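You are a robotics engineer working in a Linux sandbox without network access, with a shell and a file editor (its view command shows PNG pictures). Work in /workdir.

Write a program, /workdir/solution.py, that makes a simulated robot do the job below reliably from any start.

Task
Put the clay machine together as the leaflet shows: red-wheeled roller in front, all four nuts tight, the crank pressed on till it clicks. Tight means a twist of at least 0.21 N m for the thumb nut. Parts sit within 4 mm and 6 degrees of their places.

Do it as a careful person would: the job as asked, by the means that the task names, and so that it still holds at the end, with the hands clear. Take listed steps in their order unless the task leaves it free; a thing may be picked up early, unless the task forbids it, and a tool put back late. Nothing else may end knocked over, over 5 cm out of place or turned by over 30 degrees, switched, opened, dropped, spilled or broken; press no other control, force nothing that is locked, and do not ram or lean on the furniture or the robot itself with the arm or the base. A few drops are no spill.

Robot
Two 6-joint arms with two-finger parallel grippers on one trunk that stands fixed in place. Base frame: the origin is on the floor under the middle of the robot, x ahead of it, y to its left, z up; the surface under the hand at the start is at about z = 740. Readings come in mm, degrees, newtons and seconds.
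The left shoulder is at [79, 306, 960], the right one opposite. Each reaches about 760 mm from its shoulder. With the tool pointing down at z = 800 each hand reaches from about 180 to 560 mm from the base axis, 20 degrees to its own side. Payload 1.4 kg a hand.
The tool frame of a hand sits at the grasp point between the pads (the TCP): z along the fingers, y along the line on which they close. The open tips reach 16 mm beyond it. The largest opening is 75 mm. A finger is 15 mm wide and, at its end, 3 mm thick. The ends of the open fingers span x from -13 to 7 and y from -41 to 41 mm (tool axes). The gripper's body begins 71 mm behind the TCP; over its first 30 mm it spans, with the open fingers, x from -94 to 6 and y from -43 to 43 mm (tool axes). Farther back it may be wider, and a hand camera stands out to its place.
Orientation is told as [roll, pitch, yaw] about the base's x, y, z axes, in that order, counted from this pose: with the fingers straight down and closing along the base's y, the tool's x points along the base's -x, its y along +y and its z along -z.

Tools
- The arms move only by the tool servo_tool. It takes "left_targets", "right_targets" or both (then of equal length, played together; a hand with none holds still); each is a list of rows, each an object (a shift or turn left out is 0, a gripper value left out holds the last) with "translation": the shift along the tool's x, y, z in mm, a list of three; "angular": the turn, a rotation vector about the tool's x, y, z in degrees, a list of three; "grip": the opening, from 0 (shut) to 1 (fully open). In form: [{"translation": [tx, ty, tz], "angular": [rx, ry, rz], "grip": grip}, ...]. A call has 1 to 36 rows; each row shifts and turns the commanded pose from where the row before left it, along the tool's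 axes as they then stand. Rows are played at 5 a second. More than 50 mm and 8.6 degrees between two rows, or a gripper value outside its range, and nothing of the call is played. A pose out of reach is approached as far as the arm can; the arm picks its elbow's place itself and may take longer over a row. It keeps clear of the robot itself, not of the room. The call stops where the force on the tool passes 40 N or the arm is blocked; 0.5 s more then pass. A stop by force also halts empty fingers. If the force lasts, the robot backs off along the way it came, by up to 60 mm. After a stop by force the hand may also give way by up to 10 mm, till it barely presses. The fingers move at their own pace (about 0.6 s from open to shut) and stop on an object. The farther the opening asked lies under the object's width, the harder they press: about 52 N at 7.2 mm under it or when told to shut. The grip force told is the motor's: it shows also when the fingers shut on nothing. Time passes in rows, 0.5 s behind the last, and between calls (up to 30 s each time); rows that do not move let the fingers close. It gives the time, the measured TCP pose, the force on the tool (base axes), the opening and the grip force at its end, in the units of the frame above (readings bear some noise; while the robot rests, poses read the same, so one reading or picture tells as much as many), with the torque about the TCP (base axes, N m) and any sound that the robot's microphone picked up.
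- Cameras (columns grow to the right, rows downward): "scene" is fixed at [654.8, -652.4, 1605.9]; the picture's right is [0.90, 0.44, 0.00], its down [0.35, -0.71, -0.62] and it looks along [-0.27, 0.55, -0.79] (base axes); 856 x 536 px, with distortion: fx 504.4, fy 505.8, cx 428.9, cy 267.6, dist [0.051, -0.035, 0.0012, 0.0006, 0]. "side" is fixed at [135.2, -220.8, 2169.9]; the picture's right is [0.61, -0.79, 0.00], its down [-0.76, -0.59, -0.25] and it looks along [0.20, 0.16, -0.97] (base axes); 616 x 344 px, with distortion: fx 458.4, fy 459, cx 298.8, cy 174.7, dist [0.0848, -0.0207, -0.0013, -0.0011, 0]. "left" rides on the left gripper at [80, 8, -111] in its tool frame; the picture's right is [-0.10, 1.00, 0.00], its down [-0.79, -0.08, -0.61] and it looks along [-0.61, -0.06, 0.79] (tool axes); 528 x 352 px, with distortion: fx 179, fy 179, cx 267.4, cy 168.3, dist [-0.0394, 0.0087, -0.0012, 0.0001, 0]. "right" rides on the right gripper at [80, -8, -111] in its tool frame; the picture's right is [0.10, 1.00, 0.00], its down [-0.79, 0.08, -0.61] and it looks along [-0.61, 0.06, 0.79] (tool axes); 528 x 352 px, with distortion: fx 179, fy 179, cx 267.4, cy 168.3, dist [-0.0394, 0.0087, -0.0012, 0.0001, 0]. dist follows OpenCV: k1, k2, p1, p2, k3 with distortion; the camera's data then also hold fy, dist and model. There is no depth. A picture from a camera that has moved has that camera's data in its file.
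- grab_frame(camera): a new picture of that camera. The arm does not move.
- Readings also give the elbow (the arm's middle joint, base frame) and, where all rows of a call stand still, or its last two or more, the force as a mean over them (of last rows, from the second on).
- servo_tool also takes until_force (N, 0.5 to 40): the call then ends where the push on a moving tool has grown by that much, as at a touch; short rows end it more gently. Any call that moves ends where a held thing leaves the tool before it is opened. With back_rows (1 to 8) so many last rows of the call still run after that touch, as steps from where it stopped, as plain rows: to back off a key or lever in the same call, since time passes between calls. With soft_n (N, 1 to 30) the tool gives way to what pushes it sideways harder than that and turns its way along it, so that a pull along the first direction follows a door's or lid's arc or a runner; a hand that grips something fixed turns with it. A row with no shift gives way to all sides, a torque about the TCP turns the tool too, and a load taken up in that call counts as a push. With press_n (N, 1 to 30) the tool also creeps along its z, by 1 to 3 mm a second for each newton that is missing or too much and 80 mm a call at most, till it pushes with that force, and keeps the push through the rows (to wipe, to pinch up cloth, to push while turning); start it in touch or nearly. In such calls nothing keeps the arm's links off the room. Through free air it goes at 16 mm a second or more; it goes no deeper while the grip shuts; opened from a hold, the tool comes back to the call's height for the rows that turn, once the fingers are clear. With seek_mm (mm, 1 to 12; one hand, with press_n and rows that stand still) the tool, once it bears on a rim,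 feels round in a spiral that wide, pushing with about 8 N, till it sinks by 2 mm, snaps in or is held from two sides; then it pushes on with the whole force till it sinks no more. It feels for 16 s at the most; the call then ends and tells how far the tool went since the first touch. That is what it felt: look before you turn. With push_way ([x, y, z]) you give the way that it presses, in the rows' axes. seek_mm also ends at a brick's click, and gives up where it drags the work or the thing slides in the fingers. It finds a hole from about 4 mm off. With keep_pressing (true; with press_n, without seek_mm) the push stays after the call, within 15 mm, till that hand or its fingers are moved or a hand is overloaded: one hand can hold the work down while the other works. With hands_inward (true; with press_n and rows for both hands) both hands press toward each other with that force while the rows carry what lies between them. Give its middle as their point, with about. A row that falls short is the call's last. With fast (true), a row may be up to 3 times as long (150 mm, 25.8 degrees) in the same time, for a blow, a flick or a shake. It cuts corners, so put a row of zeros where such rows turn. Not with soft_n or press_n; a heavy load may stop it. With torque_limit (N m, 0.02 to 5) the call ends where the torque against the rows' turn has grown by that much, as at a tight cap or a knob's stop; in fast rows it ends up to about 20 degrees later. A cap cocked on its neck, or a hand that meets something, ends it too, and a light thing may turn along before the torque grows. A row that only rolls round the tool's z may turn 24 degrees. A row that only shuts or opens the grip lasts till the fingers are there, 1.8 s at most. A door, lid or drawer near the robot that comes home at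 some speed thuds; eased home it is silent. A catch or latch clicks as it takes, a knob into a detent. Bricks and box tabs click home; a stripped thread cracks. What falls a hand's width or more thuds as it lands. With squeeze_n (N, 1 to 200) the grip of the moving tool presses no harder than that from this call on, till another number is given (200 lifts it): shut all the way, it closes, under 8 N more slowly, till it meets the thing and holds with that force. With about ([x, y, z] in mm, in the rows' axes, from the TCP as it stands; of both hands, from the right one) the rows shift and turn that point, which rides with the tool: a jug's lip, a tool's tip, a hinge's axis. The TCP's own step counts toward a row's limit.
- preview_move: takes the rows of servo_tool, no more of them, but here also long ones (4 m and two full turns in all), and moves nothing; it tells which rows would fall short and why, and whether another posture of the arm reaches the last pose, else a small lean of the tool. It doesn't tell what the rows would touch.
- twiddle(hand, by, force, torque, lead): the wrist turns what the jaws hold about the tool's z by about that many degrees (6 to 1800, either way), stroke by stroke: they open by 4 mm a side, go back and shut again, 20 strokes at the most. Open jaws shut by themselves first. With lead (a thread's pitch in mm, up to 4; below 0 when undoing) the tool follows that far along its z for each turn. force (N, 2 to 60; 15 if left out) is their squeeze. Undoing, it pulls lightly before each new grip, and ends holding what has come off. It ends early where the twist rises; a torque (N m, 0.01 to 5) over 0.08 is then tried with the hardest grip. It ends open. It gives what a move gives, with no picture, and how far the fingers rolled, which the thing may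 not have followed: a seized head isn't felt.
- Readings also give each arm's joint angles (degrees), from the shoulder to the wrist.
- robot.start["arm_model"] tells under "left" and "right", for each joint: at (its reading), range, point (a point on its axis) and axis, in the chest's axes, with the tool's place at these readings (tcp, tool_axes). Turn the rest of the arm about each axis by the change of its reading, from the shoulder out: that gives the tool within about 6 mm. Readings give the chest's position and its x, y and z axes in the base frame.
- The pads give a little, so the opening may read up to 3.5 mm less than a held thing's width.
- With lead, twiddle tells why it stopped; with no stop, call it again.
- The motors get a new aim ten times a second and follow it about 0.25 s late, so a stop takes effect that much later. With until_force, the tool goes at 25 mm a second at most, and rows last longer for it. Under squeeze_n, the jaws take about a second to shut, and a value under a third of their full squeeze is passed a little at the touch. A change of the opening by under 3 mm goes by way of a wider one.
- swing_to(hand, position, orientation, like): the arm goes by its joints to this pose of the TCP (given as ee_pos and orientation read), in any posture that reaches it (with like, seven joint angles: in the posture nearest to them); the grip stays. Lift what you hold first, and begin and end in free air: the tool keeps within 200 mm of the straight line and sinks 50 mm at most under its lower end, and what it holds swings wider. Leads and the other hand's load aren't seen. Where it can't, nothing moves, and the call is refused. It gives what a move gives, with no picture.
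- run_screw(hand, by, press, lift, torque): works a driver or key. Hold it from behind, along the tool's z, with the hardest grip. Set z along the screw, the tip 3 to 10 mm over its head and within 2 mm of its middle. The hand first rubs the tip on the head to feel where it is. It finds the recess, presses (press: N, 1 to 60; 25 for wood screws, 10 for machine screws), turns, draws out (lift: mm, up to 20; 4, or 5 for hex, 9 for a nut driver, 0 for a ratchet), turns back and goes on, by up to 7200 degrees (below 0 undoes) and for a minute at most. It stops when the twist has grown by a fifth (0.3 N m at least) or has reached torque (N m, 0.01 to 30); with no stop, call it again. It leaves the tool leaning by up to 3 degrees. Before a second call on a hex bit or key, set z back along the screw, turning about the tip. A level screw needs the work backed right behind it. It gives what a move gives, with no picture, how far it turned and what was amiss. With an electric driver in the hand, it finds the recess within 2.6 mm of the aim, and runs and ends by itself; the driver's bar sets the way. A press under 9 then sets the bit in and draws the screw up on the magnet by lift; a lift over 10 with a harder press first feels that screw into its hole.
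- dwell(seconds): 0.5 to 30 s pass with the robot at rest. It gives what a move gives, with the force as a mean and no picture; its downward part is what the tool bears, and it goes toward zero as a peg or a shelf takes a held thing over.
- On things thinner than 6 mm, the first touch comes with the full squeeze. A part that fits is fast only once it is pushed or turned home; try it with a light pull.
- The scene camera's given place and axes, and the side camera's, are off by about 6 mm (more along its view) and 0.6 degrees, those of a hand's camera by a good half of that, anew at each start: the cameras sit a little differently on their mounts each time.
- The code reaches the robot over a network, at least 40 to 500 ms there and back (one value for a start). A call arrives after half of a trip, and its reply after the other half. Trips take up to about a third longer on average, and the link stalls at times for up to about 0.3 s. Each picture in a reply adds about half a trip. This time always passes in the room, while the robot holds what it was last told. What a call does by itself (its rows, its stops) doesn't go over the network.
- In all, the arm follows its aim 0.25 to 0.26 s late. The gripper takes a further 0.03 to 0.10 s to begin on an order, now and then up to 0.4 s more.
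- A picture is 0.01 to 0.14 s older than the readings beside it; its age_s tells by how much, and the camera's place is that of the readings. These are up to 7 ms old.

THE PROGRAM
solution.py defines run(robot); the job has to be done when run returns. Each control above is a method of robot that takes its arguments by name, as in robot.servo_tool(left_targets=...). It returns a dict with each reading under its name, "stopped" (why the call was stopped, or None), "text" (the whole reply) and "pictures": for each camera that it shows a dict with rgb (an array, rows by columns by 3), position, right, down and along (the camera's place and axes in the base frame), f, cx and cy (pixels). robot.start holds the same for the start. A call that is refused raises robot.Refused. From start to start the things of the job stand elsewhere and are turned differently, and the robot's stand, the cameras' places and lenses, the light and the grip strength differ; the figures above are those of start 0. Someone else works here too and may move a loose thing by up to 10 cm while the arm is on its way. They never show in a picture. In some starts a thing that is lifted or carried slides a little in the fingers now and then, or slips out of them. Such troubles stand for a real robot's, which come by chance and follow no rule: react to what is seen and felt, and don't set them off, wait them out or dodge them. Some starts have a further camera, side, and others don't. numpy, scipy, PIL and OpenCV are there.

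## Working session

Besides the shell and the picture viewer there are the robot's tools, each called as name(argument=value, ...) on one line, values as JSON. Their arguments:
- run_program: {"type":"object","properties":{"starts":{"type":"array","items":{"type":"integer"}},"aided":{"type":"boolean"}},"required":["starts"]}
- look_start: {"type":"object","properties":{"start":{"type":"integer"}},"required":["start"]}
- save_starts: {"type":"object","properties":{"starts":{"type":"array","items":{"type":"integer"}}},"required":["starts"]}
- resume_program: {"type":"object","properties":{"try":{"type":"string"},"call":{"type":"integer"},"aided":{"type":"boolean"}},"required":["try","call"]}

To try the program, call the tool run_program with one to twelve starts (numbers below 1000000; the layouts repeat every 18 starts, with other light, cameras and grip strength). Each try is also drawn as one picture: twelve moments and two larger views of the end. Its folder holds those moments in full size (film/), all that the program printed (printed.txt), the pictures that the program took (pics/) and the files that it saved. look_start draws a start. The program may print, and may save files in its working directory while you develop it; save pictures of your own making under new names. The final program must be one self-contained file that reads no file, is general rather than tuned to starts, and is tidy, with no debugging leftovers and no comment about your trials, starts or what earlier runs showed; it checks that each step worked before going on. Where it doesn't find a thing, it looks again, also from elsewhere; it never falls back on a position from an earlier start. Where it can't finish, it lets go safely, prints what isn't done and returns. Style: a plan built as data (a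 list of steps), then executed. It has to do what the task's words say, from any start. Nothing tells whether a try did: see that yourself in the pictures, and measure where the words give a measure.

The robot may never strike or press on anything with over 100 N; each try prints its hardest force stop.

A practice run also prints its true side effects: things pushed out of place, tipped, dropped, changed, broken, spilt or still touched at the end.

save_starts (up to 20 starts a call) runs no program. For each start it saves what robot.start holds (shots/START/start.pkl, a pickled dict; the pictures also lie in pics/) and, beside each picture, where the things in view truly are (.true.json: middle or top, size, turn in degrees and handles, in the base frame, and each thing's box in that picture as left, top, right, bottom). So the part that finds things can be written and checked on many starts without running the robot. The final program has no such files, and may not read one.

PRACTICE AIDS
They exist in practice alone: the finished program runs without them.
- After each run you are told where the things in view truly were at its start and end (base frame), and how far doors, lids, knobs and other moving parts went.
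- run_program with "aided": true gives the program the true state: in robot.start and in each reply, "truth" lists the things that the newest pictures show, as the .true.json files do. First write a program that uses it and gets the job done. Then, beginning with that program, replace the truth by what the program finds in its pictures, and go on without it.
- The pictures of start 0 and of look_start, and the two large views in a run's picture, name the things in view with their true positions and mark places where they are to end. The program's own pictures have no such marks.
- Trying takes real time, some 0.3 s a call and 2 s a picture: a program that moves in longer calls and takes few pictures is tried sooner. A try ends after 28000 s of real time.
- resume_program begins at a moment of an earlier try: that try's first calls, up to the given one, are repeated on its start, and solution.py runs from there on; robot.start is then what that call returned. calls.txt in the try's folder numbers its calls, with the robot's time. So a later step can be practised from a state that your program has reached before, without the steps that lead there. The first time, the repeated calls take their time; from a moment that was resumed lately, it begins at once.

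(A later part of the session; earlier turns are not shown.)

View /workdir/runs/039_start722/film.png

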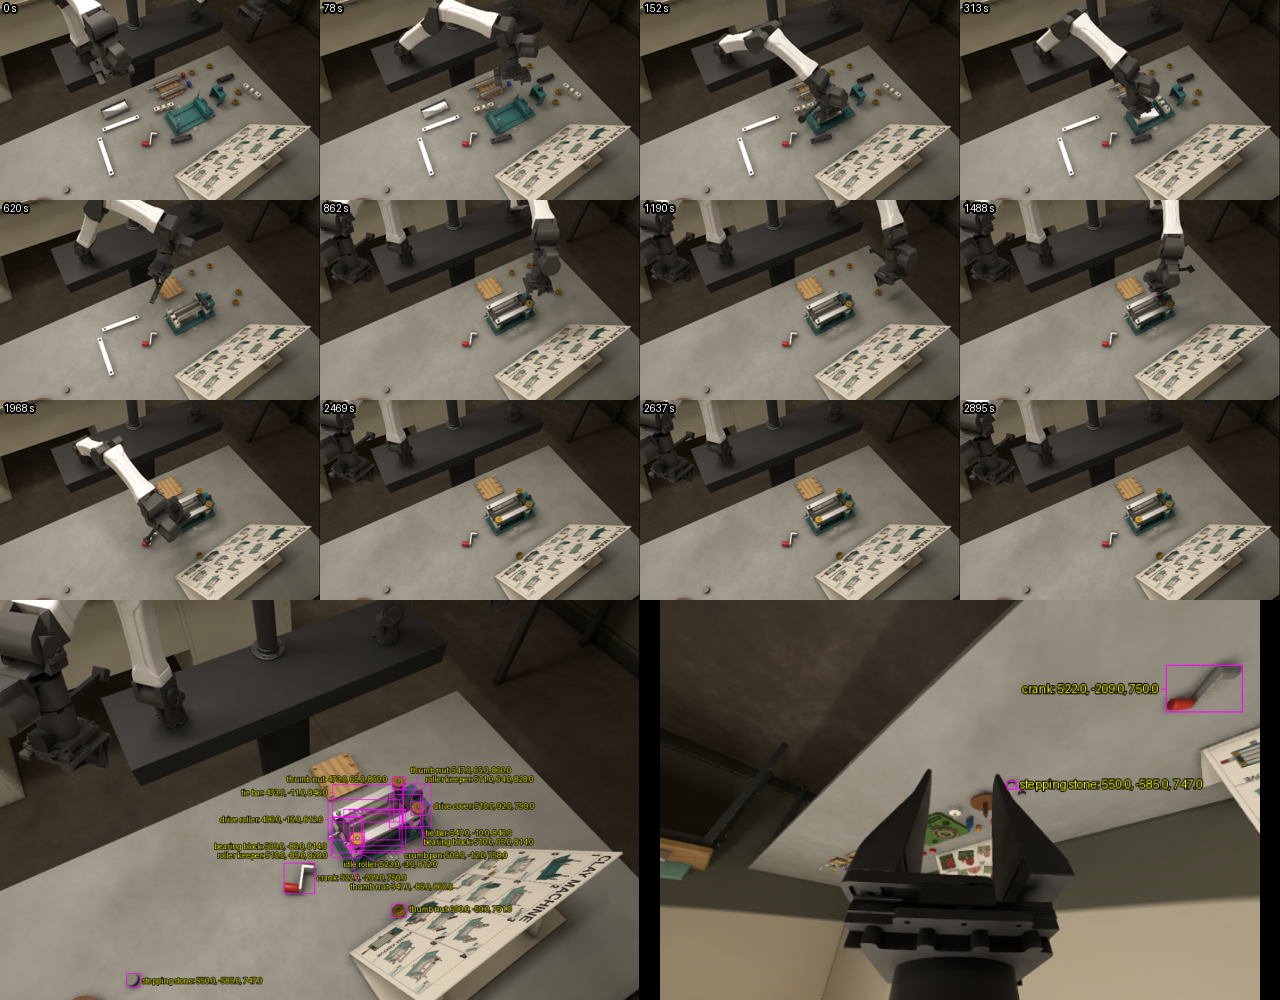

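View /workdir/runs/039_start723/film.png

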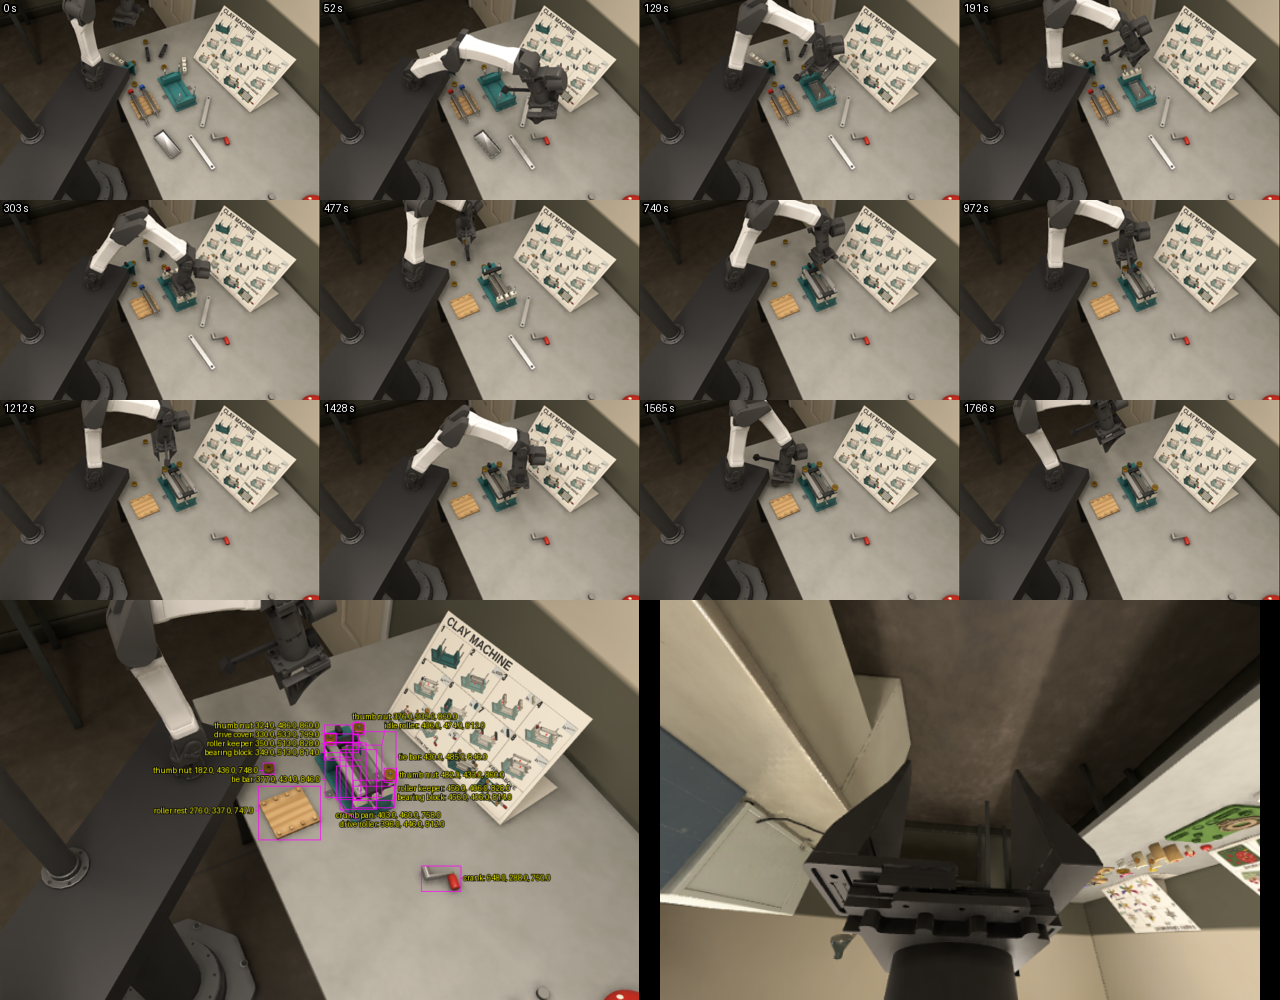

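```bash
cd /workdir && grep -v "# dev$" src/65_nuts.py | sed -n 1,150p; sed -n 1,84p src/45_grasps.py | grep -v "# dev$"
```

```text
# ---------------------------------------------------------------- the nuts

THREAD_PITCH, THREAD_LENGTH = 1.25, 7.5
TIGHT, AIMED_TWIST = 0.21, 0.33
LIFT = 18    # how high the open fingers go back over the nut


def start_nut(bench, step):
    """Sets a nut on its stud, where the thread begins."""
    hand, way = fetch(bench, step)
    nut = hand.load
    hover(bench, hand, lifted(way.place, step.entry + 20))
    with hand.way_out(lifted(way.tool, step.entry + 12)):
        lower(hand, lifted(onto_studs(bench, hand, step, way.place), THREAD_LENGTH), 4)
    let_go(hand, lifted(step.place(bench), THREAD_LENGTH), 16)
    if nut.misfit(bench.inspect(hand, nut, [])) > 6:
        bench.lose(nut, bench.observe(hand))
        raise Setback("the nut is not on its stud")
    nut.fitted = True


def around(seat, azimuths, heights, grip):
    """The poses of a hand that holds a nut at these azimuths and heights over its seat."""
    azimuths, heights = np.broadcast_arrays(azimuths, heights)
    return np.array([seat @ flat_pose(0, 0, height, azimuth) for azimuth, height in zip(azimuths, heights)]) @ grip.tool


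def best_stroke(bench, nut, seat):
    """The hand and grip that turn a nut best, and the azimuths at which a stroke begins and ends."""
    azimuths, points, strokes = np.arange(175, -180, -5), gripper_points(46), []
    for hand, grip in product(bench.hands, grips_of(NUT.holds)):
        tools = around(seat, azimuths, 0, grip)
        fine = np.maximum(hand.strain(tools), hand.strain(lifted(tools, LIFT))) < 1.3
        for index in np.flatnonzero(fine):
            fine[index] = clearance(carry(tools[index], points[points[:, 2] < -10]), bench.others(nut)) > 5
        for first, beyond in np.flatnonzero(np.diff(np.r_[0, fine, 0])).reshape(-1, 2):
            middle, half = azimuths[first:beyond].mean(), min(2.5 * (beyond - first - 1), 85)
            stretch = max(20 - hand.room(tools[first:beyond])[:, 2].min(), 0)
            worth = 2 * half - 2 * max(grip.pitch - 22, 0) - max(15 - grip.pitch, 0) - 5 * stretch
            if half >= 10:
                strokes.append((worth - 25 * failures(bench, hand, grip), hand, grip, middle + half, middle - half))
    if not strokes:
        raise Setback("no hand can turn the nut")
    return max(strokes, key=lambda stroke: stroke[0])[1:]


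def arc(start, end):
    """Azimuths, row by row, of a turn that begins and ends gently."""
    steps = np.r_[0.4, np.ones(int(abs(end - start) / 7.4)), 0.6, 0.25]
    return start + (end - start) * np.cumsum(steps) / steps.sum()


def tighten(bench, step):
    """Turns a nut down its stud stroke by stroke, until grip after grip meets more twist than is asked for."""
    seat = step.place(bench)
    nut = min((thing for thing in bench.things if thing.kind is NUT), key=lambda thing: thing.distance(seat))
    hand, grip, first, last = best_stroke(bench, nut, seat)
    drive, bench.trip = hand.drive, Trip(0, hand, nut, grip)
    bench.make_way(hand)
    hand.travel(hand.within_reach(around(seat, [first], 45, grip)[0]), opening=46)
    bench.observe(hand)
    hand.glide(around(seat, [first], THREAD_LENGTH + 10, grip)[0], pace=6)

    def azimuth():
        return yaw_of(inverse(seat) @ hand.tool() @ inverse(grip.tool))

    drift, free_running, resisted, misses = np.zeros(3), [0.0], [], 0
    for _ in range(int(2 * 360 * THREAD_LENGTH / THREAD_PITCH / (first - last)) + 8):
        height, back = nut.place[2, 3] - seat[2, 3], arc(azimuth(), first)
        heights = height + LIFT * np.r_[np.minimum(np.arange(1, len(back) + 1) / 3, 1), 1 - eased(5)]
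        drive.follow(hand.curve(shifted(around(seat, np.r_[back, [first] * 5], heights, grip), -drift)), free=False)
        miss = (hand.tool() - around(seat, [first], height, grip)[0])[:3, 3]
        drift += 0.35 * np.clip(miss - EZ, -6, 6)
        misses = misses + 1 if np.linalg.norm(miss - EZ) > 5 else 0
        if 0 < misses < 6:
            continue
        if misses or not grip.width - 4 < hand.jaws(0) < grip.width + 3:
            break
        aims, _ = drive.leading(hand.curve(around(seat, arc(first, last), height - 3, grip)), drive.angles)
        stopped = not drive.send([*aims, aims[-1]], torque_limit=AIMED_TWIST)
        stroke, reading = first - azimuth(), drive.torque[2]
        twist = np.median(free_running) - reading
        nut.place = lifted(seat, max(height - THREAD_PITCH * stroke / 360, 0))
        drive.relax({1: 46}, anyway=True)
        if not stopped and twist < TIGHT:
            free_running.append(reading)
        resisted = [*resisted, twist] if stopped or twist > 1.25 * TIGHT else []
        plainly = stopped and stroke < 30 and height < 0.8 and max(resisted) > 2 * TIGHT
        if sum(met > 1.25 * TIGHT for met in resisted) >= (2 if plainly else 4):
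            hand.rise(70)
            nut.place = seat
            return
    hand.jaws(46)
    hand.rise(70)
    raise Setback("the nut does not come tight")
# ---------------------------------------------------------------- choosing how to take a part

PITCHES = np.arange(-15, 61, 7.5)
IMPOSSIBLE = 40.0
WIDE = 30    # the closing jaws do not square up a part that is wider than this


@dataclass(eq=False)
class Grip:
    """One way to hold a part: the tool's pose in the part's axes, and the hold and pitch that give it."""

    tool: np.ndarray
    spot: np.ndarray
    azimuth: float
    pitch: float
    width: float
    skew: float

    def askew(self, skew, roll):
        """The tool's pose when turned about the hold by skew and tilted across the jaws by roll."""
        about = pose(self.spot + 5 * EZ, turn(EZ, self.azimuth))
        raised = 0.35 * self.width * abs(np.sin(np.radians(roll)))
        return lifted(about @ pose(rotation=turn(EZ, skew) @ turn(EX, roll)) @ inverse(about) @ self.tool, raised)

    def resembles(self, other):
        return (self.azimuth, self.width) == (other.azimuth, other.width) and abs(self.pitch - other.pitch) < 10


@cache
def grips_of(holds):
    grips = []
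    for (spot, azimuth, width, skew), pitch in product(holds, PITCHES):
        tool = tool_pose((0, 0, 0), azimuth, pitch)
        drop = -carry(tool, np.vstack(finger_sections(0, 1)))[:, 2].min()
        tool[:3, 3] = spot + drop * EZ - 0.15 * min(pitch, 45) * turn(EZ, azimuth)[:, 0]
        grips.append(Grip(tool, np.array(spot, float), azimuth, pitch, width, skew))
    return grips


def clearance(points, things):
    return min([30.0, *(thing.gap(points) for thing in things)])


def crowding(gap, wanted):
    return np.inf if gap < 0.2 * wanted else max(0.0, 1 - gap / wanted) ** 2 * 3


def hidden_share(eye, thing, others):
    """How much of a part other things hide from a camera."""
    points, hidden = carry(thing.place, thing.kind.paint[1]), False
    for other in others:
        tall = other.place[2, 3] + other.kind.shape.high[2] > TABLE + 50
        if tall and other.distance(thing.place) < 200 or other.kind is SHOULDERS:
            back = inverse(other.place)
            hidden = hidden | other.kind.shape.hides(carry(back, eye), carry(back, points), 12 if other.kind is SHOULDERS else 2)
    return np.mean(hidden)


def cheapest(costs, extra, most=40):
    """The lowest sum of a known cost and one that is dear to find out, and its index (None if all are impossible)."""
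    best, choice = IMPOSSIBLE, None
    for index in np.argsort(costs)[:most]:
        if costs[index] >= best:
            break
        total = costs[index] + extra(index)
        if total < best:
            best, choice = total, index
    return best, choice


@dataclass(eq=False)
class Way:
    """A tool pose for taking or setting down a part, with the part's place and what speaks against it."""

    cost: float = np.inf
    tool: np.ndarray = None
    place: np.ndarray = None
    opening: float = 75.0


def way_to_take(hand, thing, grip, others, near=None):
    """The best way to take a lying part with a grip; it keeps close to the pose near, if one is given."""
    kind = thing.kind
    tilts = list(product(span(grip.skew, 9), span(4 if grip.width > WIDE else 8 if kind is COVER or kind.tips else 16, 4)))
```

```bash
cd /workdir && grep -v "# dev$" src/60_handling.py; ls src
```

```text
# ---------------------------------------------------------------- taking and setting down

def come_down(hand, way, within=3.0):
    """Brings the open fingers down around a part, again and again until they stand right."""
    aim = way.tool
    hand.glide(aim, pace=6, opening=way.opening)
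    for _ in range(3):
        miss = hand.tool()[:3, 3] - way.tool[:3, 3]
        if np.hypot(*miss[:2]) < within and -3 < miss[2] < 1.5:
            break
        aim = shifted(aim, -0.6 * np.clip(miss, -4, 4))
        hand.move(lifted(aim, 12), aim, pace=5, free=False)


def close_on(hand, thing, grip, way):
    """Comes down around a part and shuts the fingers on it."""
    come_down(hand, way)
    width = hand.jaws(0)
    if not grip.width - 4 < width < grip.width + 3:
        hand.jaws(way.opening)
        raise Setback(f"the fingers closed to {width:.0f} mm on the {thing.kind.name}")
    tool, hold = hand.tool(), pose(grip.spot + 5 * EZ, turn(EZ, grip.azimuth))
    lying, across = way.place @ hold, tool[:3, 1]
    along = unit(np.cross(across, EZ))
    squared = np.c_[along, across, np.cross(along, across)] if grip.width < WIDE else lying[:3, :3]
    centred = lying[:3, 3] - across * ((lying[:3, 3] - tool[:3, 3]) @ across)
    thing.place = pose(centred, squared) @ inverse(hold)
    hand.grasped = hand.held = inverse(tool) @ thing.place
    hand.load, hand.grip, hand.drive.weight = thing, grip, thing.kind.weight


def approach(bench, hand, thing, grip):
    """Comes over a lying part and looks at it twice on the way down; gives the way to take it."""
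    way, looks, seen = Way(), 0, False
    for _ in range(6):
        before, way = way, way_to_take(hand, thing, grip, bench.others(thing), way.tool)
        if way.tool is None:
            break
        if looks and angle_between(before.tool, way.tool) > 25:
            looks = 0
        if looks == 2:
            return way
        camera_height = (way.tool @ inverse(hand.mount) - way.tool)[2, 3]
        move, height = (hand.glide, np.clip(95 - camera_height, 28, 66)) if looks else (hand.travel, 75)
        move(hand.within_reach(lifted(way.tool, height)), opening=way.opening)
        view = bench.observe(hand)
        seen = bench.locate(hand, view, thing, spread([2, 2, 0.5], [0.5, 0.5, 1]) if seen else spread([9, 9, 1], [0.5, 0.5, 4]))
        if seen is False:
            bench.lose(thing, view, upset=False)
            raise Setback(f"the {thing.kind.name} is not where it was")
        looks += 1
    raise Setback(f"the {thing.kind.name} cannot be taken as planned")


def take(bench, trip):
    """Picks a part up from where it lies."""
    hand, thing = trip.hand, trip.thing
    bench.make_way(hand)
    way = approach(bench, hand, thing, trip.grip)
    try:
        close_on(hand, thing, trip.grip, way)
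    except Setback:
        hand.rise(60)
        bench.lose(thing, bench.observe(hand))
        raise
    hand.rise(45)
    if hand.drive.width < trip.grip.width - 4:
        raise Setback(f"the {thing.kind.name} has slipped out of the fingers")


def release(hand, place, wider=7.0):
    """Stops pressing, and opens the fingers a little."""
    thing, hand.load, hand.drive.weight = hand.load, None, 0.0
    thing.place = place
    hand.drive.relax()
    hand.jaws(hand.drive.width + wider)


def let_go(hand, place, wider=7.0):
    release(hand, place, wider)
    hand.rise(70)


def hover(bench, hand, place):
    """Brings the held part to a place in the air, and makes sure how it is held."""
    hand.travel(hand.within_reach(place @ inverse(hand.held)))
    if not bench.check_load(hand, bench.observe(hand)):
        raise Setback(f"the {hand.load.kind.name} does not sit in the fingers as it should")


def lay_down(bench, hand, spot):
    hand.travel(hand.within_reach(lifted(spot, 40) @ inverse(hand.held)))
    bench.check_load(hand, bench.observe(hand))
    hand.move(hand.within_reach(lifted(spot, -3) @ inverse(hand.held), shift=False), pace=5, free=False)
    let_go(hand, bench.lying(hand.load.kind, hand.load_place()), 16)


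def free_hands(bench):
    """Lays back what a hand still holds, and looks for what it has lost."""
    for hand in bench.hands:
        thing = hand.load
        if thing is not None and hand.jaws(0) > hand.grip.width - 4:
            lay_down(bench, hand, thing.place)
        elif thing is not None:
            let_go(hand, hand.load_place(), 40)
            bench.lose(thing, bench.observe(hand))


def tip_over(bench, hand):
    """Sets a fallen part down past its balance, and draws the fingers out from under it."""
    thing, others = hand.load, bench.others()
    way = way_to_tip(hand, thing, hand.grip, free_spots(thing, others, bench.ground), others)
    if way.tool is None:
        raise Setback(f"the {thing.kind.name} cannot be turned as planned")
    hand.travel(hand.within_reach(lifted(way.tool, 35)))
    bench.check_load(hand, bench.observe(hand))
    hand.move(lifted(way.place, -7) @ inverse(hand.held), pace=4, free=False)
    thing.unsure, tipped = True, hand.load_place()
    release(hand, lying_around(thing.kind, carry(tipped, thing.kind.shape.middle), yaw_of(tipped)), 9)
    hand.move(hand.tool() @ pose((0, 0, -35)), pace=4, free=False)
    hand.rise(70)


def choose_trip(bench, step):
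    """The best first trip among all loose parts of the step's kind; one that has fallen over comes first."""
    kind, seat = step.kind, step.place(bench)
    loose = [thing for thing in bench.things if thing.kind.part is kind and not thing.fitted]
    if not loose:
        raise Setback(f"no {kind.name} is to be seen")
    for thing in loose:
        if thing.unsure:
            bench.examine(thing)
        if thing.kind.tips:
            others = bench.others(thing)
            spots = free_spots(thing, others, bench.ground)
            trip = plan_trip(bench, thing, thing.kind.holds, lambda hand, grip: way_to_tip(hand, thing, grip, spots, others).cost)
            if trip.cost < IMPOSSIBLE:
                return trip
    setting = cache(lambda hand, grip: step.way(bench, hand, grip).cost)
    for makeshift in (False, True):
        trips = [plan_trip(bench, thing, thing.kind.holds + thing.kind.makeshifts * makeshift, setting)
                 for thing in loose if not thing.kind.tips]
        trip = min(trips, key=lambda trip: trip.cost + trip.thing.distance(seat) / 1000, default=Trip(np.inf))
        if trip.cost < 7 or not kind.makeshifts:
            break
    if trip.cost > IMPOSSIBLE:
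        bench.look_afresh()
        raise Setback(f"no hand can bring the {kind.name} to its place")
    return trip


def fetch(bench, step):
    """Gets a part into a hand that can fit it, if need be by way of the table; gives the hand and how it goes on."""
    for _ in range(8):
        bench.search([step.kind])
        trip = bench.trip = choose_trip(bench, step)
        take(bench, trip)
        hand = trip.hand
        if trip.spot is not None:
            lay_down(bench, hand, trip.spot)
        elif trip.thing.kind.tips:
            tip_over(bench, hand)
        else:
            hand.grip = replace(trip.grip, tool=inverse(hand.held))
            way = step.way(bench, hand, hand.grip)
            if way.tool is None:
                break
            return hand, way
    raise Setback(f"the {step.kind.name} cannot be brought to its place as planned")


# ---------------------------------------------------------------- fitting parts into the machine

def find_way_in(bench, hand, mouth, axes=np.eye(3), size=np.zeros(2), catch=1.4, blind=4):
    """Brings the held part against the mouth of a close fit, touch by touch, until it sinks in.

    The part goes in against the third of the axes (machine axes); along the first two, where it has the half
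    lengths size, it must come within catch millimetres of the mouth. Each touch on the rim makes the spots around
    it less likely, and after so many blind touches the hand looks how it holds the part.
    """
    axes = bench.frame.place[:3, :3] @ axes
    out, lever, bounds = axes[:, 2], np.radians(max(size.max() - 10, 0)), np.where(size > 40, 9, 5.5)
    spots = lattice(*(span(bound, 0.4) for bound in bounds))
    sight = axes[:, :2].T @ (mouth @ inverse(hand.held) @ inverse(hand.mount))[:3, 2]
    depth = 1.2 + 3 * np.sin(np.radians(hand.grip.pitch)) ** 4
    doubt = np.linalg.inv(0.8 ** 2 * np.eye(2) + depth ** 2 * np.outer(sight, sight))
    chances = (1 + np.einsum("ni,ij,nj->n", spots, doubt, spots) / 4) ** -3
    caught = np.exp(-0.5 * ((spots[:, None] - spots) ** 2).sum(2) / np.hypot(0.6 * catch, 0.5) ** 2)
    drift, twist, rim = np.zeros(2), 0.0, -1.0

    def landing():
        return axes.T @ (hand.load_place() - mouth)[:3, 3]

    for touch in range(30):
        wanted = spots[(caught @ chances).argmax()]
        swivel = (0, 0.6, -0.6)[touch % 3] * (touch >= 12)
        aim = pose(mouth[:3, 3] + axes[:, :2] @ (wanted - drift), turn(out, swivel - twist) @ mouth[:3, :3]) @ inverse(hand.held)
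        hand.glide(shifted(aim, 9 * out), shifted(aim, -10 * out), pace=4, free=False)
        landed = landing()
        askew = np.degrees(rotvec(hand.load_place()[:3, :3] @ mouth[:3, :3].T) @ out) - swivel
        deep, rim = np.clip(rim - 6, -6, -4), max(rim, landed[2])
        if deep < landed[2] < -1.6:
            hand.glide(shifted(aim, -19 * out), pace=4, free=False)
        sunk = landing()[2] < deep
        if sunk and np.linalg.norm(landing()[:2] / bounds) < 1:
            return shifted(mouth, axes[:, :2] @ landing()[:2])
        fair = 0.85 * np.exp(-(lever * askew / catch) ** 2)
        chances = chances * (1 - fair * np.exp(-(((spots - landed[:2]) ** 2).sum(1) / catch ** 2) ** 2))
        drift += 0.5 * np.clip(landed[:2] - wanted, -3, 3)
        twist += 0.4 * np.clip(askew, -1, 1)
        if sunk or (touch + 1) % blind == 0:
            hand.glide(shifted(hand.tool(), (14 - landing()[2]) * out), free=False)
            bench.check_load(hand, bench.observe(hand))
    raise Setback(f"the {hand.load.kind.name} does not go in")


def onto_studs(bench, hand, step, goal):
    """Starts a part on its studs; gives its goal as it was felt."""
    return lifted(find_way_in(bench, hand, lifted(goal, step.entry), size=step.kind.shape.high[:2]), -step.entry)


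def into_slots(bench, hand, step, goal):
    """Starts a roller between the blocks: one end first and against its block, then the other."""
    mouth, along, back = lifted(goal, step.entry), bench.frame.place[:3, 1], inverse(hand.held)
    tilts = {end: pose(mouth[:3, 3], turn(bench.frame.place[:3, 0], -5 * end) @ mouth[:3, :3]) @ back for end in (1, -1)}
    end = min(tilts, key=lambda end: hand.strain(lifted(tilts[end], 10)))
    clear = shifted(tilts[end], -2.5 * end * along)
    hand.glide(lifted(clear, 16), clear, pace=4, free=False)
    level = shifted(mouth, 3 * end * along)
    hand.glide(shifted(tilts[end], 4 * end * along), lifted(level, -9) @ back, pace=3, free=False)
    return goal


def into_bay(bench, hand, step, goal):
    """Starts a part that has room around it, trying to each side if it lands on a rim; gives the goal to aim at."""
    drift = np.zeros(3)
    for side in ((0, 0, 0), (0, 0, 0), (0, 4, 0), (0, -4, 0), (4, 0, 0), (-4, 0, 0), (0, 0, 0)):
        aim = shifted(goal, bench.frame.place[:3, :3] @ side - drift)
        mouth = lifted(aim, step.entry - 16)
        hand.glide(*(place @ inverse(hand.held) for place in (lifted(mouth, 28), mouth)), pace=6, free=False)
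        miss = (hand.load_place() - mouth)[:3, 3] - drift
        if miss[2] < 9:
            return shifted(aim, -0.6 * np.clip(miss, -2, 2) * (1, 1, 0))
        drift += 0.7 * np.clip(miss, -5, 5) * (1, 1, 0)
        hand.glide(lifted(goal, step.entry + 20) @ inverse(hand.held), free=False)
        bench.check_load(hand, bench.observe(hand))
    raise Setback(f"the {hand.load.kind.name} does not go in")


def within_rim(bench, hand, step, goal):
    """Stands the cover on the rim of its bay to feel how high that is, then finds the spot where it stands lower."""
    outward = bench.frame.place[:3, 1]
    aside = shifted(into_bay(bench, hand, step, shifted(goal, 3 * outward)), 7 * outward) @ inverse(hand.held)
    hand.glide(lifted(aside, RIM_HEIGHT + 10), lifted(aside, RIM_HEIGHT - 11), pace=5, free=False)
    mouth = lifted(goal, (hand.load_place() - goal)[2, 3] + 1.3)
    hand.glide(lifted(hand.tool(), 8), pace=5, free=False)
    return lifted(find_way_in(bench, hand, mouth, catch=2, blind=2), -1.3 - RIM_HEIGHT)


def low_side(bench, goal):
    """The direction, across the machine, in which a part that is held at a tilt hangs lower."""
    across = bench.frame.place[:3, 0]
    return across * np.copysign(1, goal[:3, 2] @ across)


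def onto_rail(bench, hand, step, goal):
    """The pan's rails leave it next to no play, so it is set down on one of them, to be pushed in from there."""
    return into_bay(bench, hand, step, shifted(goal, 5 * low_side(bench, goal) + 5 * EZ))


def shove(hand, tool, side):
    """Pushes the pan off its rail with the finger on that side, until the other rail stops it."""
    tips = carry(tool, gripper_points(round(hand.drive.width)))[:, 2].min()
    tool = lifted(tool, TABLE + PLATE_TOP + 10 - tips)
    for reach in (17, 24):
        hand.glide(shifted(tool, -reach * side), pace=3, free=False)
        if (tool - hand.tool())[:3, 3] @ side > 4.5:
            break
    hand.glide(tool, pace=4, free=False)


def release_height(bench, hand, goal, most):
    """How high above its goal the part must be for the fingers to open without touching anything, the cover least."""
    points = carry(goal @ inverse(hand.held), gripper_points(round(hand.grip.width + 5)))
    return next((height for height in range(most) if all(
        other.gap(points + height * EZ) > (3.5 if other.kind is COVER else 0.3) for other in bench.others())), most)


def jiggle(hand, reach, azimuth=0.0):
    """Draws the hand to and fro while it presses lightly, so that a part slips off an edge on which it has caught."""
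    tool, sides = hand.tool(), np.array([EX, -EX, EY, -EY]) @ turn(EZ, azimuth)
    hand.move(*(shifted(tool, reach * (side - 0.4 * EZ)) for side in sides), lifted(tool, -10), pace=4, free=False)


def lower(hand, goal, press, on_studs=False):
    """Slides the held part down to its goal in stages, easing off where it binds; aims press mm below it."""
    stalls = 0
    while (left := (hand.load_place() - goal)[2, 3]) > 1.5:
        caught = on_studs and left > 4.5
        if stalls >= (5 if caught else 3):
            break
        if caught and stalls:
            goal = shifted(goal, (hand.load_place() - goal)[:3, 3] * (0.7, 0.7, 0))
            jiggle(hand, 10, 45 * (stalls - 1))
        else:
            heights = [left + 5] * bool(stalls) + [max(left - 18, -press)]
            hand.glide(*(lifted(goal, height) @ inverse(hand.held) for height in heights), pace=5, free=False)
        stalls = stalls + 1 if left - (hand.load_place() - goal)[2, 3] < min(3.5, left / 2) else 0


def press_down(hand, kind, way, height):
    """Works a part that sticks at a height on its studs loose, and pushes it down with the shut fingertips."""
    tool = lifted(way.tool, kind.top - hand.grip.spot[2])
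    hand.travel(hand.within_reach(lifted(tool, height + 15)), opening=4)
    hand.move(lifted(tool, height - 6), pace=4, free=False)
    jiggle(hand, 6)
    hand.move(lifted(tool, -3), pace=3, free=False)
    hand.rise(70)


def put_in(bench, step, hand, way):
    """Brings the held part down to its seat and lets go of it; gives the perches on which it may have stuck."""
    kind, goal, on_studs = hand.load.kind, way.tool @ inverse(hand.grip.tool), step.start is onto_studs
    hover(bench, hand, lifted(goal, step.entry + 20))
    with hand.way_out(lifted(way.tool, step.entry + 12)):
        goal = step.start(bench, hand, step, goal)
        height = release_height(bench, hand, goal, 14 if on_studs else 22)
        lower(hand, lifted(goal, height), 1 if height else 4, on_studs)
    heights = np.arange(8, (hand.load_place() - way.place)[2, 3] + 8, 8)
    release(hand, way.place, 10 if kind is PAN else 7)
    if kind is PAN:
        shove(hand, way.tool, low_side(bench, goal))
    hand.rise(70)
    return step.perches or [pose((0, 0, height)) for height in heights]


def take_out(hand, thing, way, offset, height):
    """Lifts a part that lies off its seat out again, if the fingers get hold of it."""
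    shift = way.place[:3, :3] @ offset[:3, 3] + (3 if thing.kind is PAN else 0) * EZ
    again = Way(0, shifted(way.tool, shift), way.place @ offset, hand.grip.width + 10)
    hand.travel(hand.within_reach(lifted(again.tool, 30)), opening=again.opening)
    with suppress(Setback):
        close_on(hand, thing, hand.grip, again)
    hand.move(lifted(way.tool, height), free=False)


def set_in(bench, step):
    """Sets a part in its seat and sees that it lies right; if not, it lifts it out and starts over."""
    hand, way = fetch(bench, step)
    thing, perches = hand.load, ()
    for attempt in range(5):
        if hand.load is not None:
            perches = put_in(bench, step, hand, way)
        offset = bench.inspect(hand, thing, perches)
        if step.start is onto_studs and thing.misfit(offset) > 3 and offset[2, 3] < step.entry - 6:
            press_down(hand, thing.kind, way, offset[2, 3])
            offset = bench.inspect(hand, thing, perches)
        if thing.misfit(offset) < 4:
            thing.fitted = True
            return
        if attempt < 4:
            take_out(hand, thing, way, offset, step.entry + 12)
    raise Failure(f"the {thing.kind.name} does not settle in its place")
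00_head.py
10_geometry.py
20_linkage.py
22_drive.py
25_shapes.py
27_parts.py
30_view.py
32_calibration.py
35_finding.py
40_hand.py
45_grasps.py
50_bench.py
60_handling.py
65_nuts.py
70_crank.py
80_plan.py
```

```bash
cd /workdir && grep -v "# dev$" src/40*.py; ls runs/039_start722/pics | grep png | tr '\n' ' ' | cut -c1-2600; echo; ls runs/039_start723/pics | grep png | tail -50 | tr '\n' ' '; cat runs/039_start722/printed.txt | head -5
```

```text
# ---------------------------------------------------------------- a hand with its camera

class Setback(Exception):
    """Something did not go as planned; the step may be tried again."""


class Failure(Exception):
    """The work cannot go on."""


def tool_pose(position, azimuth, pitch=0.0, roll=0.0):
    """The fingers point down, pitched forward toward the azimuth; roll tilts the line on which they close."""
    return pose(position, turn(EZ, azimuth) @ turn(EX, roll) @ turn(EY, -pitch) * [-1, 1, -1])


class Hand:
    """One arm, steered by where its tool truly is."""

    CRUISE = TABLE + 205
    RESERVE = np.array([2.5, 2.5, 7, 2.5, 5, 2.5])

    def __init__(self, robot, side):
        self.robot, self.side = robot, side
        self.drive = Drive(robot, side)
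        self.linkage = self.drive.linkage
        self.calibration = Calibration(self.linkage, pose((500, 0, TABLE)))
        self.parked = np.array([-45, -12, 107, 69, 90, 0.0])
        self.load = self.grip = self.grasped = self.held = None
        view, outline = View(robot.start["pictures"][side]), finger_outline(self.drive.width)
        guess = inverse(view.camera) @ read_pose(robot.start, side)
        fits = [fit_shape(view, outline, guess, spread(3, 0.4), start=s) for s in sweep(view, outline, guess, 3.5, 0)]
        self.mount = max(fits, key=lambda fit: fit.score, default=Fit(guess)).place

    def tool(self):
        return self.calibration.tool(self.drive.angles, self.drive.slack)

    def distance(self, point):
        """How far a point lies from the axis on which the whole arm turns."""
        return np.linalg.norm((point - self.linkage.points[0])[:2])

    def load_place(self):
        return self.tool() @ self.held

    def look(self):
        view = View(self.robot.grab_frame(camera=self.side)["pictures"][self.side])
        view.camera = self.tool() @ inverse(self.mount)
        view.mask_gripper(self.mount, self.drive.width)
        return view

    def room(self, tools):
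        """The degrees that each joint has left at these poses, as it is read and as it truly stands."""
        low, high = self.linkage.limits.T + [[4, 4, 28, 4, 8, 4], [-98, -4, -25, -4, -8, -4]]
        angles = np.array([self.calibration.angles(tools), self.linkage.solve(inverse(self.calibration.stand()) @ tools)])
        return np.minimum(angles - low, high - angles).min(0)

    def strain(self, tools):
        """How near its limits the arm is at these poses: zero at ease, a hundred where a joint's reserve is used up."""
        room = self.room(tools)
        cramped = 2 * np.maximum(1 - room / [32, 8, 20, 8, 8, 8], 0) ** 2
        return (cramped + 100 * np.maximum(-room / self.RESERVE, 0) ** 3).sum(-1)

    def within_reach(self, tool, shift=True):
        """The pose, tilted outward and, if it may shift, drawn in toward the shoulder as far as the arm needs."""
        inward = unit((self.linkage.points[0] - tool[:3, 3]) * [1, 1, 0])
        steps, tilts = lattice(np.arange(-60, 240, 5) if shift else [0], np.arange(0, 41, 2.5)).T
        rotations = Rotation.from_rotvec(np.outer(tilts, np.cross(EZ, inward)), degrees=True).as_matrix()
        choices = poses(tool[:3, 3] + np.outer(steps, inward), rotations @ tool[:3, :3])
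        return choices[np.argmin(self.strain(choices) + abs(steps) / 25 + tilts / (8 if shift else 0.5))]

    def line(self, start, end, pace):
        """Joint angles that take the tool straight from pose to pose, at about pace millimetres a row."""
        first, last = self.calibration.angles(np.array([start, end]))
        count = max(np.linalg.norm(end[:3, 3] - start[:3, 3]) / pace, abs(last - first).max() / 6)
        share = eased(int(count) + 3)[:, None]
        arc = self.calibration.tool(first + share * (last - first))
        straight = start[:3, 3] + share * (end[:3, 3] - start[:3, 3])
        allowed = np.minimum(self.room(arc), 0) - 1
        for bow in np.linspace(0, 1, 6):
            tools = poses(straight + bow * (arc[:, :3, 3] - straight), arc[:, :3, :3])
            if (self.room(tools) > allowed).all():
                break
        return self.calibration.angles(tools, np.clip((last - first) / 0.3, -1, 1))

    def curve(self, tools):
        """Joint angles for a close sequence of poses."""
        return self.calibration.angles(tools, np.clip(np.gradient(self.calibration.angles(tools), axis=0) / 0.1, -1, 1))

    def move(self, *targets, pace=10.0, opening=None, free=True):
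        """Moves straight through the targets, as far as the arm can; tells whether it got there."""
        corners = [self.tool(), *targets]
        return self.drive.follow(np.vstack([self.line(a, b, pace) for a, b in zip(corners, corners[1:])]), opening, free)

    def glide(self, *targets, **manner):
        """Moves straight through targets that have to be reached."""
        if (self.room(np.array(targets)) < -self.RESERVE).any():
            raise Setback(f"the {self.side} arm cannot reach there")
        if not self.move(*targets, **manner):
            raise Setback(f"the {self.side} arm was stopped ({self.drive.reply['stopped']})")

    def rise(self, height):
        """Draws the hand up, the first stretch quite straight."""
        tool = self.tool()
        self.move(self.within_reach(lifted(tool, 25), shift=False), self.within_reach(lifted(tool, height)), pace=8, free=False)

    def travel(self, target, opening=None):
        """Goes to a pose high over everything that stands on the table."""
        hanging = 0 if self.load is None else target[2, 3] - carry(target @ self.held, self.load.kind.shape.points)[:, 2].min()
        height = self.CRUISE + max(0, hanging - 35)
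        corners = [self.within_reach(lifted(end, height - end[2, 3])) for end in (self.tool(), target)
                   if end[2, 3] < height - 15]
        self.drive.anchor(anyway=True)
        self.glide(*corners, target, pace=25, opening=opening)

    def park(self):
        self.travel(self.calibration.tool(self.parked))

    def jaws(self, opening):
        """Opens or shuts the fingers; gives the width at which they stand."""
        self.drive.send([self.drive.aim] * 2, {0: opening})
        return self.drive.width

    @contextmanager
    def way_out(self, tool):
        """After a setback in a tight spot, the hand backs out to this pose with what it holds."""
        try:
            yield
        except Setback:
            self.move(tool, free=False)
            raise
000_left.png 000_right.png 000_scene.png 000_side.png 006_scene.png 007_side.png 012_left.png 016_left.png 020_left.png 024_left.png 028_left.png 035_right.png 039_right.png 043_right.png 047_right.png 051_right.png 056_right.png 058_right.png 068_right.png 081_right.png 088_left.png 091_left.png 099_left.png 1001_right.png 1004_right.png 1007_scene.png 1008_side.png 1011_left.png 1014_left.png 1017_left.png 1022_right.png 1025_right.png 1030_left.png 1033_left.png 1036_left.png 1041_right.png 1044_right.png 1047_scene.png 1048_side.png 1051_left.png 1054_left.png 1057_left.png 1062_right.png 1065_right.png 1070_left.png 1073_left.png 1076_left.png 1081_right.png 1084_right.png 1087_scene.png 1088_side.png 1091_left.png 1094_left.png 1097_left.png 1102_right.png 1105_right.png 1110_left.png 1113_left.png 1116_left.png 1121_right.png 1124_right.png 114_left.png 121_right.png 123_right.png 131_right.png 146_right.png 150_right.png 152_right.png 159_right.png 168_right.png 171_right.png 173_right.png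 180_right.png 191_right.png 197_left.png 199_left.png 206_left.png 214_left.png 218_left.png 220_left.png 223_left.png 225_left.png 232_left.png 242_left.png 248_right.png 250_right.png 261_right.png 268_right.png 270_right.png 277_right.png 288_right.png 292_right.png 294_right.png 300_right.png 312_right.png 315_right.png 318_right.png 324_right.png 331_right.png 337_left.png 339_left.png 346_left.png 353_left.png 356_left.png 461_left.png 463_left.png 469_left.png 475_left.png 478_left.png 560_right.png 562_right.png 570_right.png 580_right.png 583_right.png 586_right.png 589_scene.png 590_side.png 593_right.png 598_left.png 601_left.png 606_right.png 609_right.png 612_right.png 617_left.png 620_left.png 626_right.png 629_right.png 634_left.png 637_left.png 643_right.png 645_right.png 653_right.png 660_right.png 663_right.png 764_left.png 767_scene.png 768_side.png 771_left.png 774_left.png 777_left.png 782_right.png 785_right.png 790_left.png 793_left.png 796_left.png 801_right.png 804_right.png 807_scene.png 808_side.png 811_left.png 814_left.png 817_left.png 822_right.png 825_right.png 830_left.png 833_left.png 836_left.png 841_right.png 844_right.png 847_scene.png 848_side.png 851_left.png 854_left.png 857_left.png 862_right.png 865_right.png 870_left.png 873_left.png 876_left.png 881_right.png 884_right.png 887_scene.png 888_side.png 891_left.png 894_left.png 897_left.png 902_right.png 905_right.png 910_left.png 913_left.png 916_left.png 921_right.png 924_right.png 927_scene.png 928_side.png 931_left.png 934_left.png 937_left.png 942_right.png 945_right

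305_left.png 308_left.png 389_left.png 391_left.png 398_left.png 403_left.png 406_left.png 486_left.png 488_left.png 495_left.png 501_left.png 504_left.png 583_left.png 586_scene.png 587_side.png 590_left.png 593_scene.png 594_side.png 597_left.png 601_left.png 603_left.png 604_scene.png 605_side.png 608_left.png 611_left.png 614_left.png 617_left.png 620_left.png 623_left.png 626_left.png 629_left.png 632_left.png 635_left.png 638_scene.png 639_side.png 642_left.png 646_left.png 649_left.png 653_left.png 656_scene.png 657_side.png 660_left.png 664_left.png 667_left.png 671_left.png 674_scene.png 675_side.png 678_left.png 682_left.png 685_left.png set the left roller keeper on: the roller keeper is not where it was
start the rear right nut: the thumb nut is not in the machine
start the front right nut: the thumb nut is not where it was
start the front right nut: no thumb nut is to be seen
start the front right nut: no thumb nut is to be seen
```

```bash
cd /workdir && python - <<'E'
import cv2,numpy as np
def sheet(d,names,out,cols=3):
    ims=[]
    for n in names:
        im=cv2.imread(f'{d}/pics/{n}.png'); im=cv2.resize(im,(528,352)); cv2.putText(im,n,(5,20),0,0.6,(0,255,255),2); ims.append(im)
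    while len(ims)%cols: ims.append(ims[0]*0)
    cv2.imwrite(out,np.vstack([np.hstack(ims[i:i+cols]) for i in range(0,len(ims),cols)]))
sheet('runs/039_start722',['562_right','570_right','580_right','583_right','586_right','589_scene','593_right','612_right','764_left'],'/tmp/a.png')
sheet('runs/039_start723',['583_left','590_left','597_left','601_left','603_left','608_left','642_left','646_left','649_left'],'/tmp/b.png')
E
grep -v "# dev$" src/27_parts.py | sed -n '/^KEEPER/,$p'; grep -v "# dev$" src/35_finding.py | sed -n '/^def parts_in/,$p'; sed -n 500,535p runs/039_start722/calls.txt | tr '\n' ';'; cat runs/039_start723/pics/597_left.json | cut -c1-600
```

```text
KEEPER = Kind("roller keeper", keeper_shape(), 2, rest=12, top=11, paint=("dark", lattice(span(26, 13), (-4, 4), [11])),
              holds=holds([(0, 0, 0)], ALONG, 18, 45), makeshifts=holds(lattice((-35, 35), [0], [-1]), ALONG, 18, 45))
BAR = Kind("tie bar", bar_shape(), 2, top=12, paint=("grey", lattice((-4, 4), span(60, 30), [12])),
           holds=holds([(0, y, 1.5) for y in (0, -25, 25)], ACROSS, 18, 35),
           makeshifts=holds(lattice([0], (-60, 60), [1.5]), ACROSS, 18, 35), lean=16)
NUT = Kind("thumb nut", nut_shape(), 4, top=16, paint=("brass", lattice((-6, 6), (-6, 6), [16])),
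           turns=ALL_ROUND, holds=holds([(0, 0, 3)], (0,), 27.6))
CRANK = crank_lying(1)
HANDLE = Kind("crank's handle", Shape().rod(1, -16, 16, (0, 0), 9.5).finish(), turns=(0,), opening=22,
              paint=("red", lattice([0], (-8, 0, 8), [9.5])), holds=holds([(0, -4, -7)], ACROSS, 19))
ROLLERS = DRIVE_ROLLER, IDLE_ROLLER
PARTS = PAN, BLOCK, DRIVE_ROLLER, IDLE_ROLLER, COVER, KEEPER, BAR, NUT, CRANK
FALLEN = (
    fallen(BLOCK, "on its side", EX, 90, holds(lattice((0, -33, 33), [-14], [4]), ALONG, 28, 36), [-67]),
    fallen(BLOCK, "upside down", EX, 180, holds([(0, 0, -12)], ALONG, 18, 45), [-50, 50], (0, 180)),
    fallen(KEEPER, "on its side", EX, 90, holds(lattice((-35, 35), [-5.5], [1]), ALONG, 11, 27), [-71]),
    fallen(KEEPER, "upside down", EX, 180, holds([(13.5, 0, 3)], ALONG, 15, 18) + holds([(13.5, 0, 3)], ACROSS, 6, 18),
           [-64, 64], (0, 180)),
    fallen(BAR, "on its side", EY, 90, holds(lattice([6], (0, -25, 25), [0]), ACROSS, 12, 36), [-52, 52]),
    fallen(NUT, "leaning", EY, 52, holds([(8.7, 0, -1)], ALONG, 27.6, 9), [-52]),
    fallen(NUT, "on its edge", EY, 90, holds([(11, 0, -7)], ALONG, 27.6, 9), [-72]),
    fallen(NUT, "upside down", EY, 180, holds([(0, 0, -13.5)], (0,), 27.6), [80], ALL_ROUND),
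    fallen(COVER, "on its back", EX, -90, holds([(0, 97, -6)], ACROSS, 10.8, 18), [85]),
    fallen(COVER, "on its face", EX, 90, holds([(0, -97, -2)], ACROSS, 10.8, 18), [-85]),
    fallen(COVER, "on its left side", EY, 90, holds([(97, 2, -4)], ALONG, 21.4, 9), [-85]),
    fallen(COVER, "on its right side", EY, -90, holds([(-97, 2, -4)], ALONG, 21.4, 9), [85]),
    crank_lying(-1, CRANK),
)


def ways_to_lie(part):
    return [kind for kind in PARTS + FALLEN if kind.part is part]


def lying_around(kind, middle, yaw):
    """The place of a part that lies on the table with its middle over a point."""
    return flat_pose(*middle[:2], TABLE + kind.rest, yaw) @ pose(-kind.shape.middle * (1, 1, 0))


@dataclass(eq=False)
class Thing:
    kind: Kind
    place: np.ndarray
    fitted: bool = False
    unsure: bool = False    # which way up it lies has yet to be seen from close by

    def middle(self):
        return carry(self.place, self.kind.shape.middle)

    def gap(self, points):
        return self.kind.shape.gap(carry(inverse(self.place), points))

    def distance(self, place):
        return np.linalg.norm(self.place[:3, 3] - place[:3, 3])

    def points(self):
        return carry(self.place, self.kind.shape.points)

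    def misfit(self, offset):
        """The most that it is off its seat, in millimetres or degrees; lengthwise, the walls keep the pan near enough."""
        return max(*abs(offset[:3, 3]) - 3 * (self.kind is PAN) * EY, tilt_of(offset))

    def overlaps(self, other, margin=-1.0):
        twice = self.kind.part is other.kind.part and np.linalg.norm(self.middle() - other.middle()) < 15
        return twice or min(other.gap(self.points()), self.gap(other.points())) < margin
def parts_in(view, kinds, area, reach, standing):
    """Loose parts that a picture seems to show, each with how convincing it is; standing things may hide them."""
    back = inverse(view.camera)
    screens = [(thing.kind.shape, back @ thing.place) for thing in standing]
    margins = [{LEAFLET: 12, SHOULDERS: -25}.get(thing.kind, -3) for thing in standing]
    for kind in kinds:
        vacant = (place for place in islice(likely_places(view, kind, area, reach), 30)
                  if not any(map(Thing(kind, place).overlaps, standing, margins)))
        for place in islice(vacant, kind.count + 2):
            fit = max((fit_shape(view, kind.shape, back @ place @ flat_pose(0, 0, 0, flip),
                                 spread([6, 6, 1.5], [0.7, 0.7, 5]), screens)
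                       for flip in ((0, 180) if kind is COVER else (0,))), key=lambda fit: fit.support)
            whole = len(view.visible_edges(kind.shape, fit.place, whole=True)[0])
            merit = (fit.score - 0.3) * min(fit.count / (0.8 * whole + 4), 1) ** 2
            merit *= paint_share(view, fit.place, *kind.paint)
            if kind.paint[0] not in ("red", "blue", "teal"):
                merit *= ramp(paint_share(view, fit.place, "table", surround(kind)), 0.3, 0.55)
            if merit > 0.04:
                yield merit, Thing(kind, levelled(view.camera @ fit.place, TABLE + kind.rest))


def alike(a, b):
    """Whether two sightings may be of one and the same part."""
    period = 360 / len(a.kind.turns)
    twist = abs(wrap((yaw_of(a.place) - yaw_of(b.place)) * 360 / period)) * period / 360
    return a.kind is b.kind and a.distance(b.place) < 18 and twist < 12


def agree_on(sightings, wanted, least):
    """The most convincing parts that do not overlap; wanted gives the number of each kind."""
    groups = []
    for merit, thing in sorted(sightings, key=lambda sighting: -sighting[0]):
        group = next((group for group in groups if alike(group[0][1], thing)), None)
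        if group is None:
            groups.append(group := [])
        group.append((merit, thing))
    chosen = []
    for merit, thing in sorted(((sum(merit * 0.6 ** rank for rank, (merit, _) in enumerate(group)), group[0][1])
                                for group in groups), key=lambda pair: -pair[0]):
        room = sum(other.kind.part is thing.kind.part for other in chosen) < wanted[thing.kind.part]
        if merit > least and room and not any(thing.overlaps(other) for other in chosen):
            chosen.append(thing)
    return chosen
500 1526.8 s servo_tool;501 1527.2 s grab_frame;502 1530.6 s servo_tool;503 1530.9 s grab_frame;504 1534.2 s servo_tool;505 1537.3 s servo_tool;506 1538.8 s servo_tool;507 1542.4 s servo_tool;508 1543.6 s swing_to;509 1551.1 s servo_tool;510 1552.7 s servo_tool;511 1553.1 s grab_frame;512 1557.5 s servo_tool;513 1561.1 s servo_tool;514 1563.2 s servo_tool;515 1566.5 s servo_tool;516 1569.8 s servo_tool;517 1571.2 s servo_tool;518 1573.6 s servo_tool;519 1577.7 s servo_tool;520 1578.2 s grab_frame;521 1579.7 s swing_to;522 1582.6 s servo_tool;523 1583.0 s grab_frame;524 1584.5 s swing_to;525 1589.0 s servo_tool;526 1589.5 s grab_frame;527 1591.1 s swing_to;528 1596.8 s servo_tool;529 1597.2 s grab_frame;530 1597.8 s grab_frame;531 1600.4 s swing_to;532 1606.3 s servo_tool;533 1606.7 s grab_frame;534 1608.6 s swing_to;535 1614.5 s servo_tool;{"position": [174.5, 346.2, 958.5], "right": [-0.9615, 0.1291, 0.2424], "down": [0.2645, 0.6728, 0.691], "along": [-0.0739, 0.7286, -0.681], "f": 179.0, "cx": 267.4, "cy": 168.3, "fy": 179.0, "dist": [-0.0394, 0.0087, -0.0012, 0.0001, 0], "model": "radial", "age_s": 0.031}
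```

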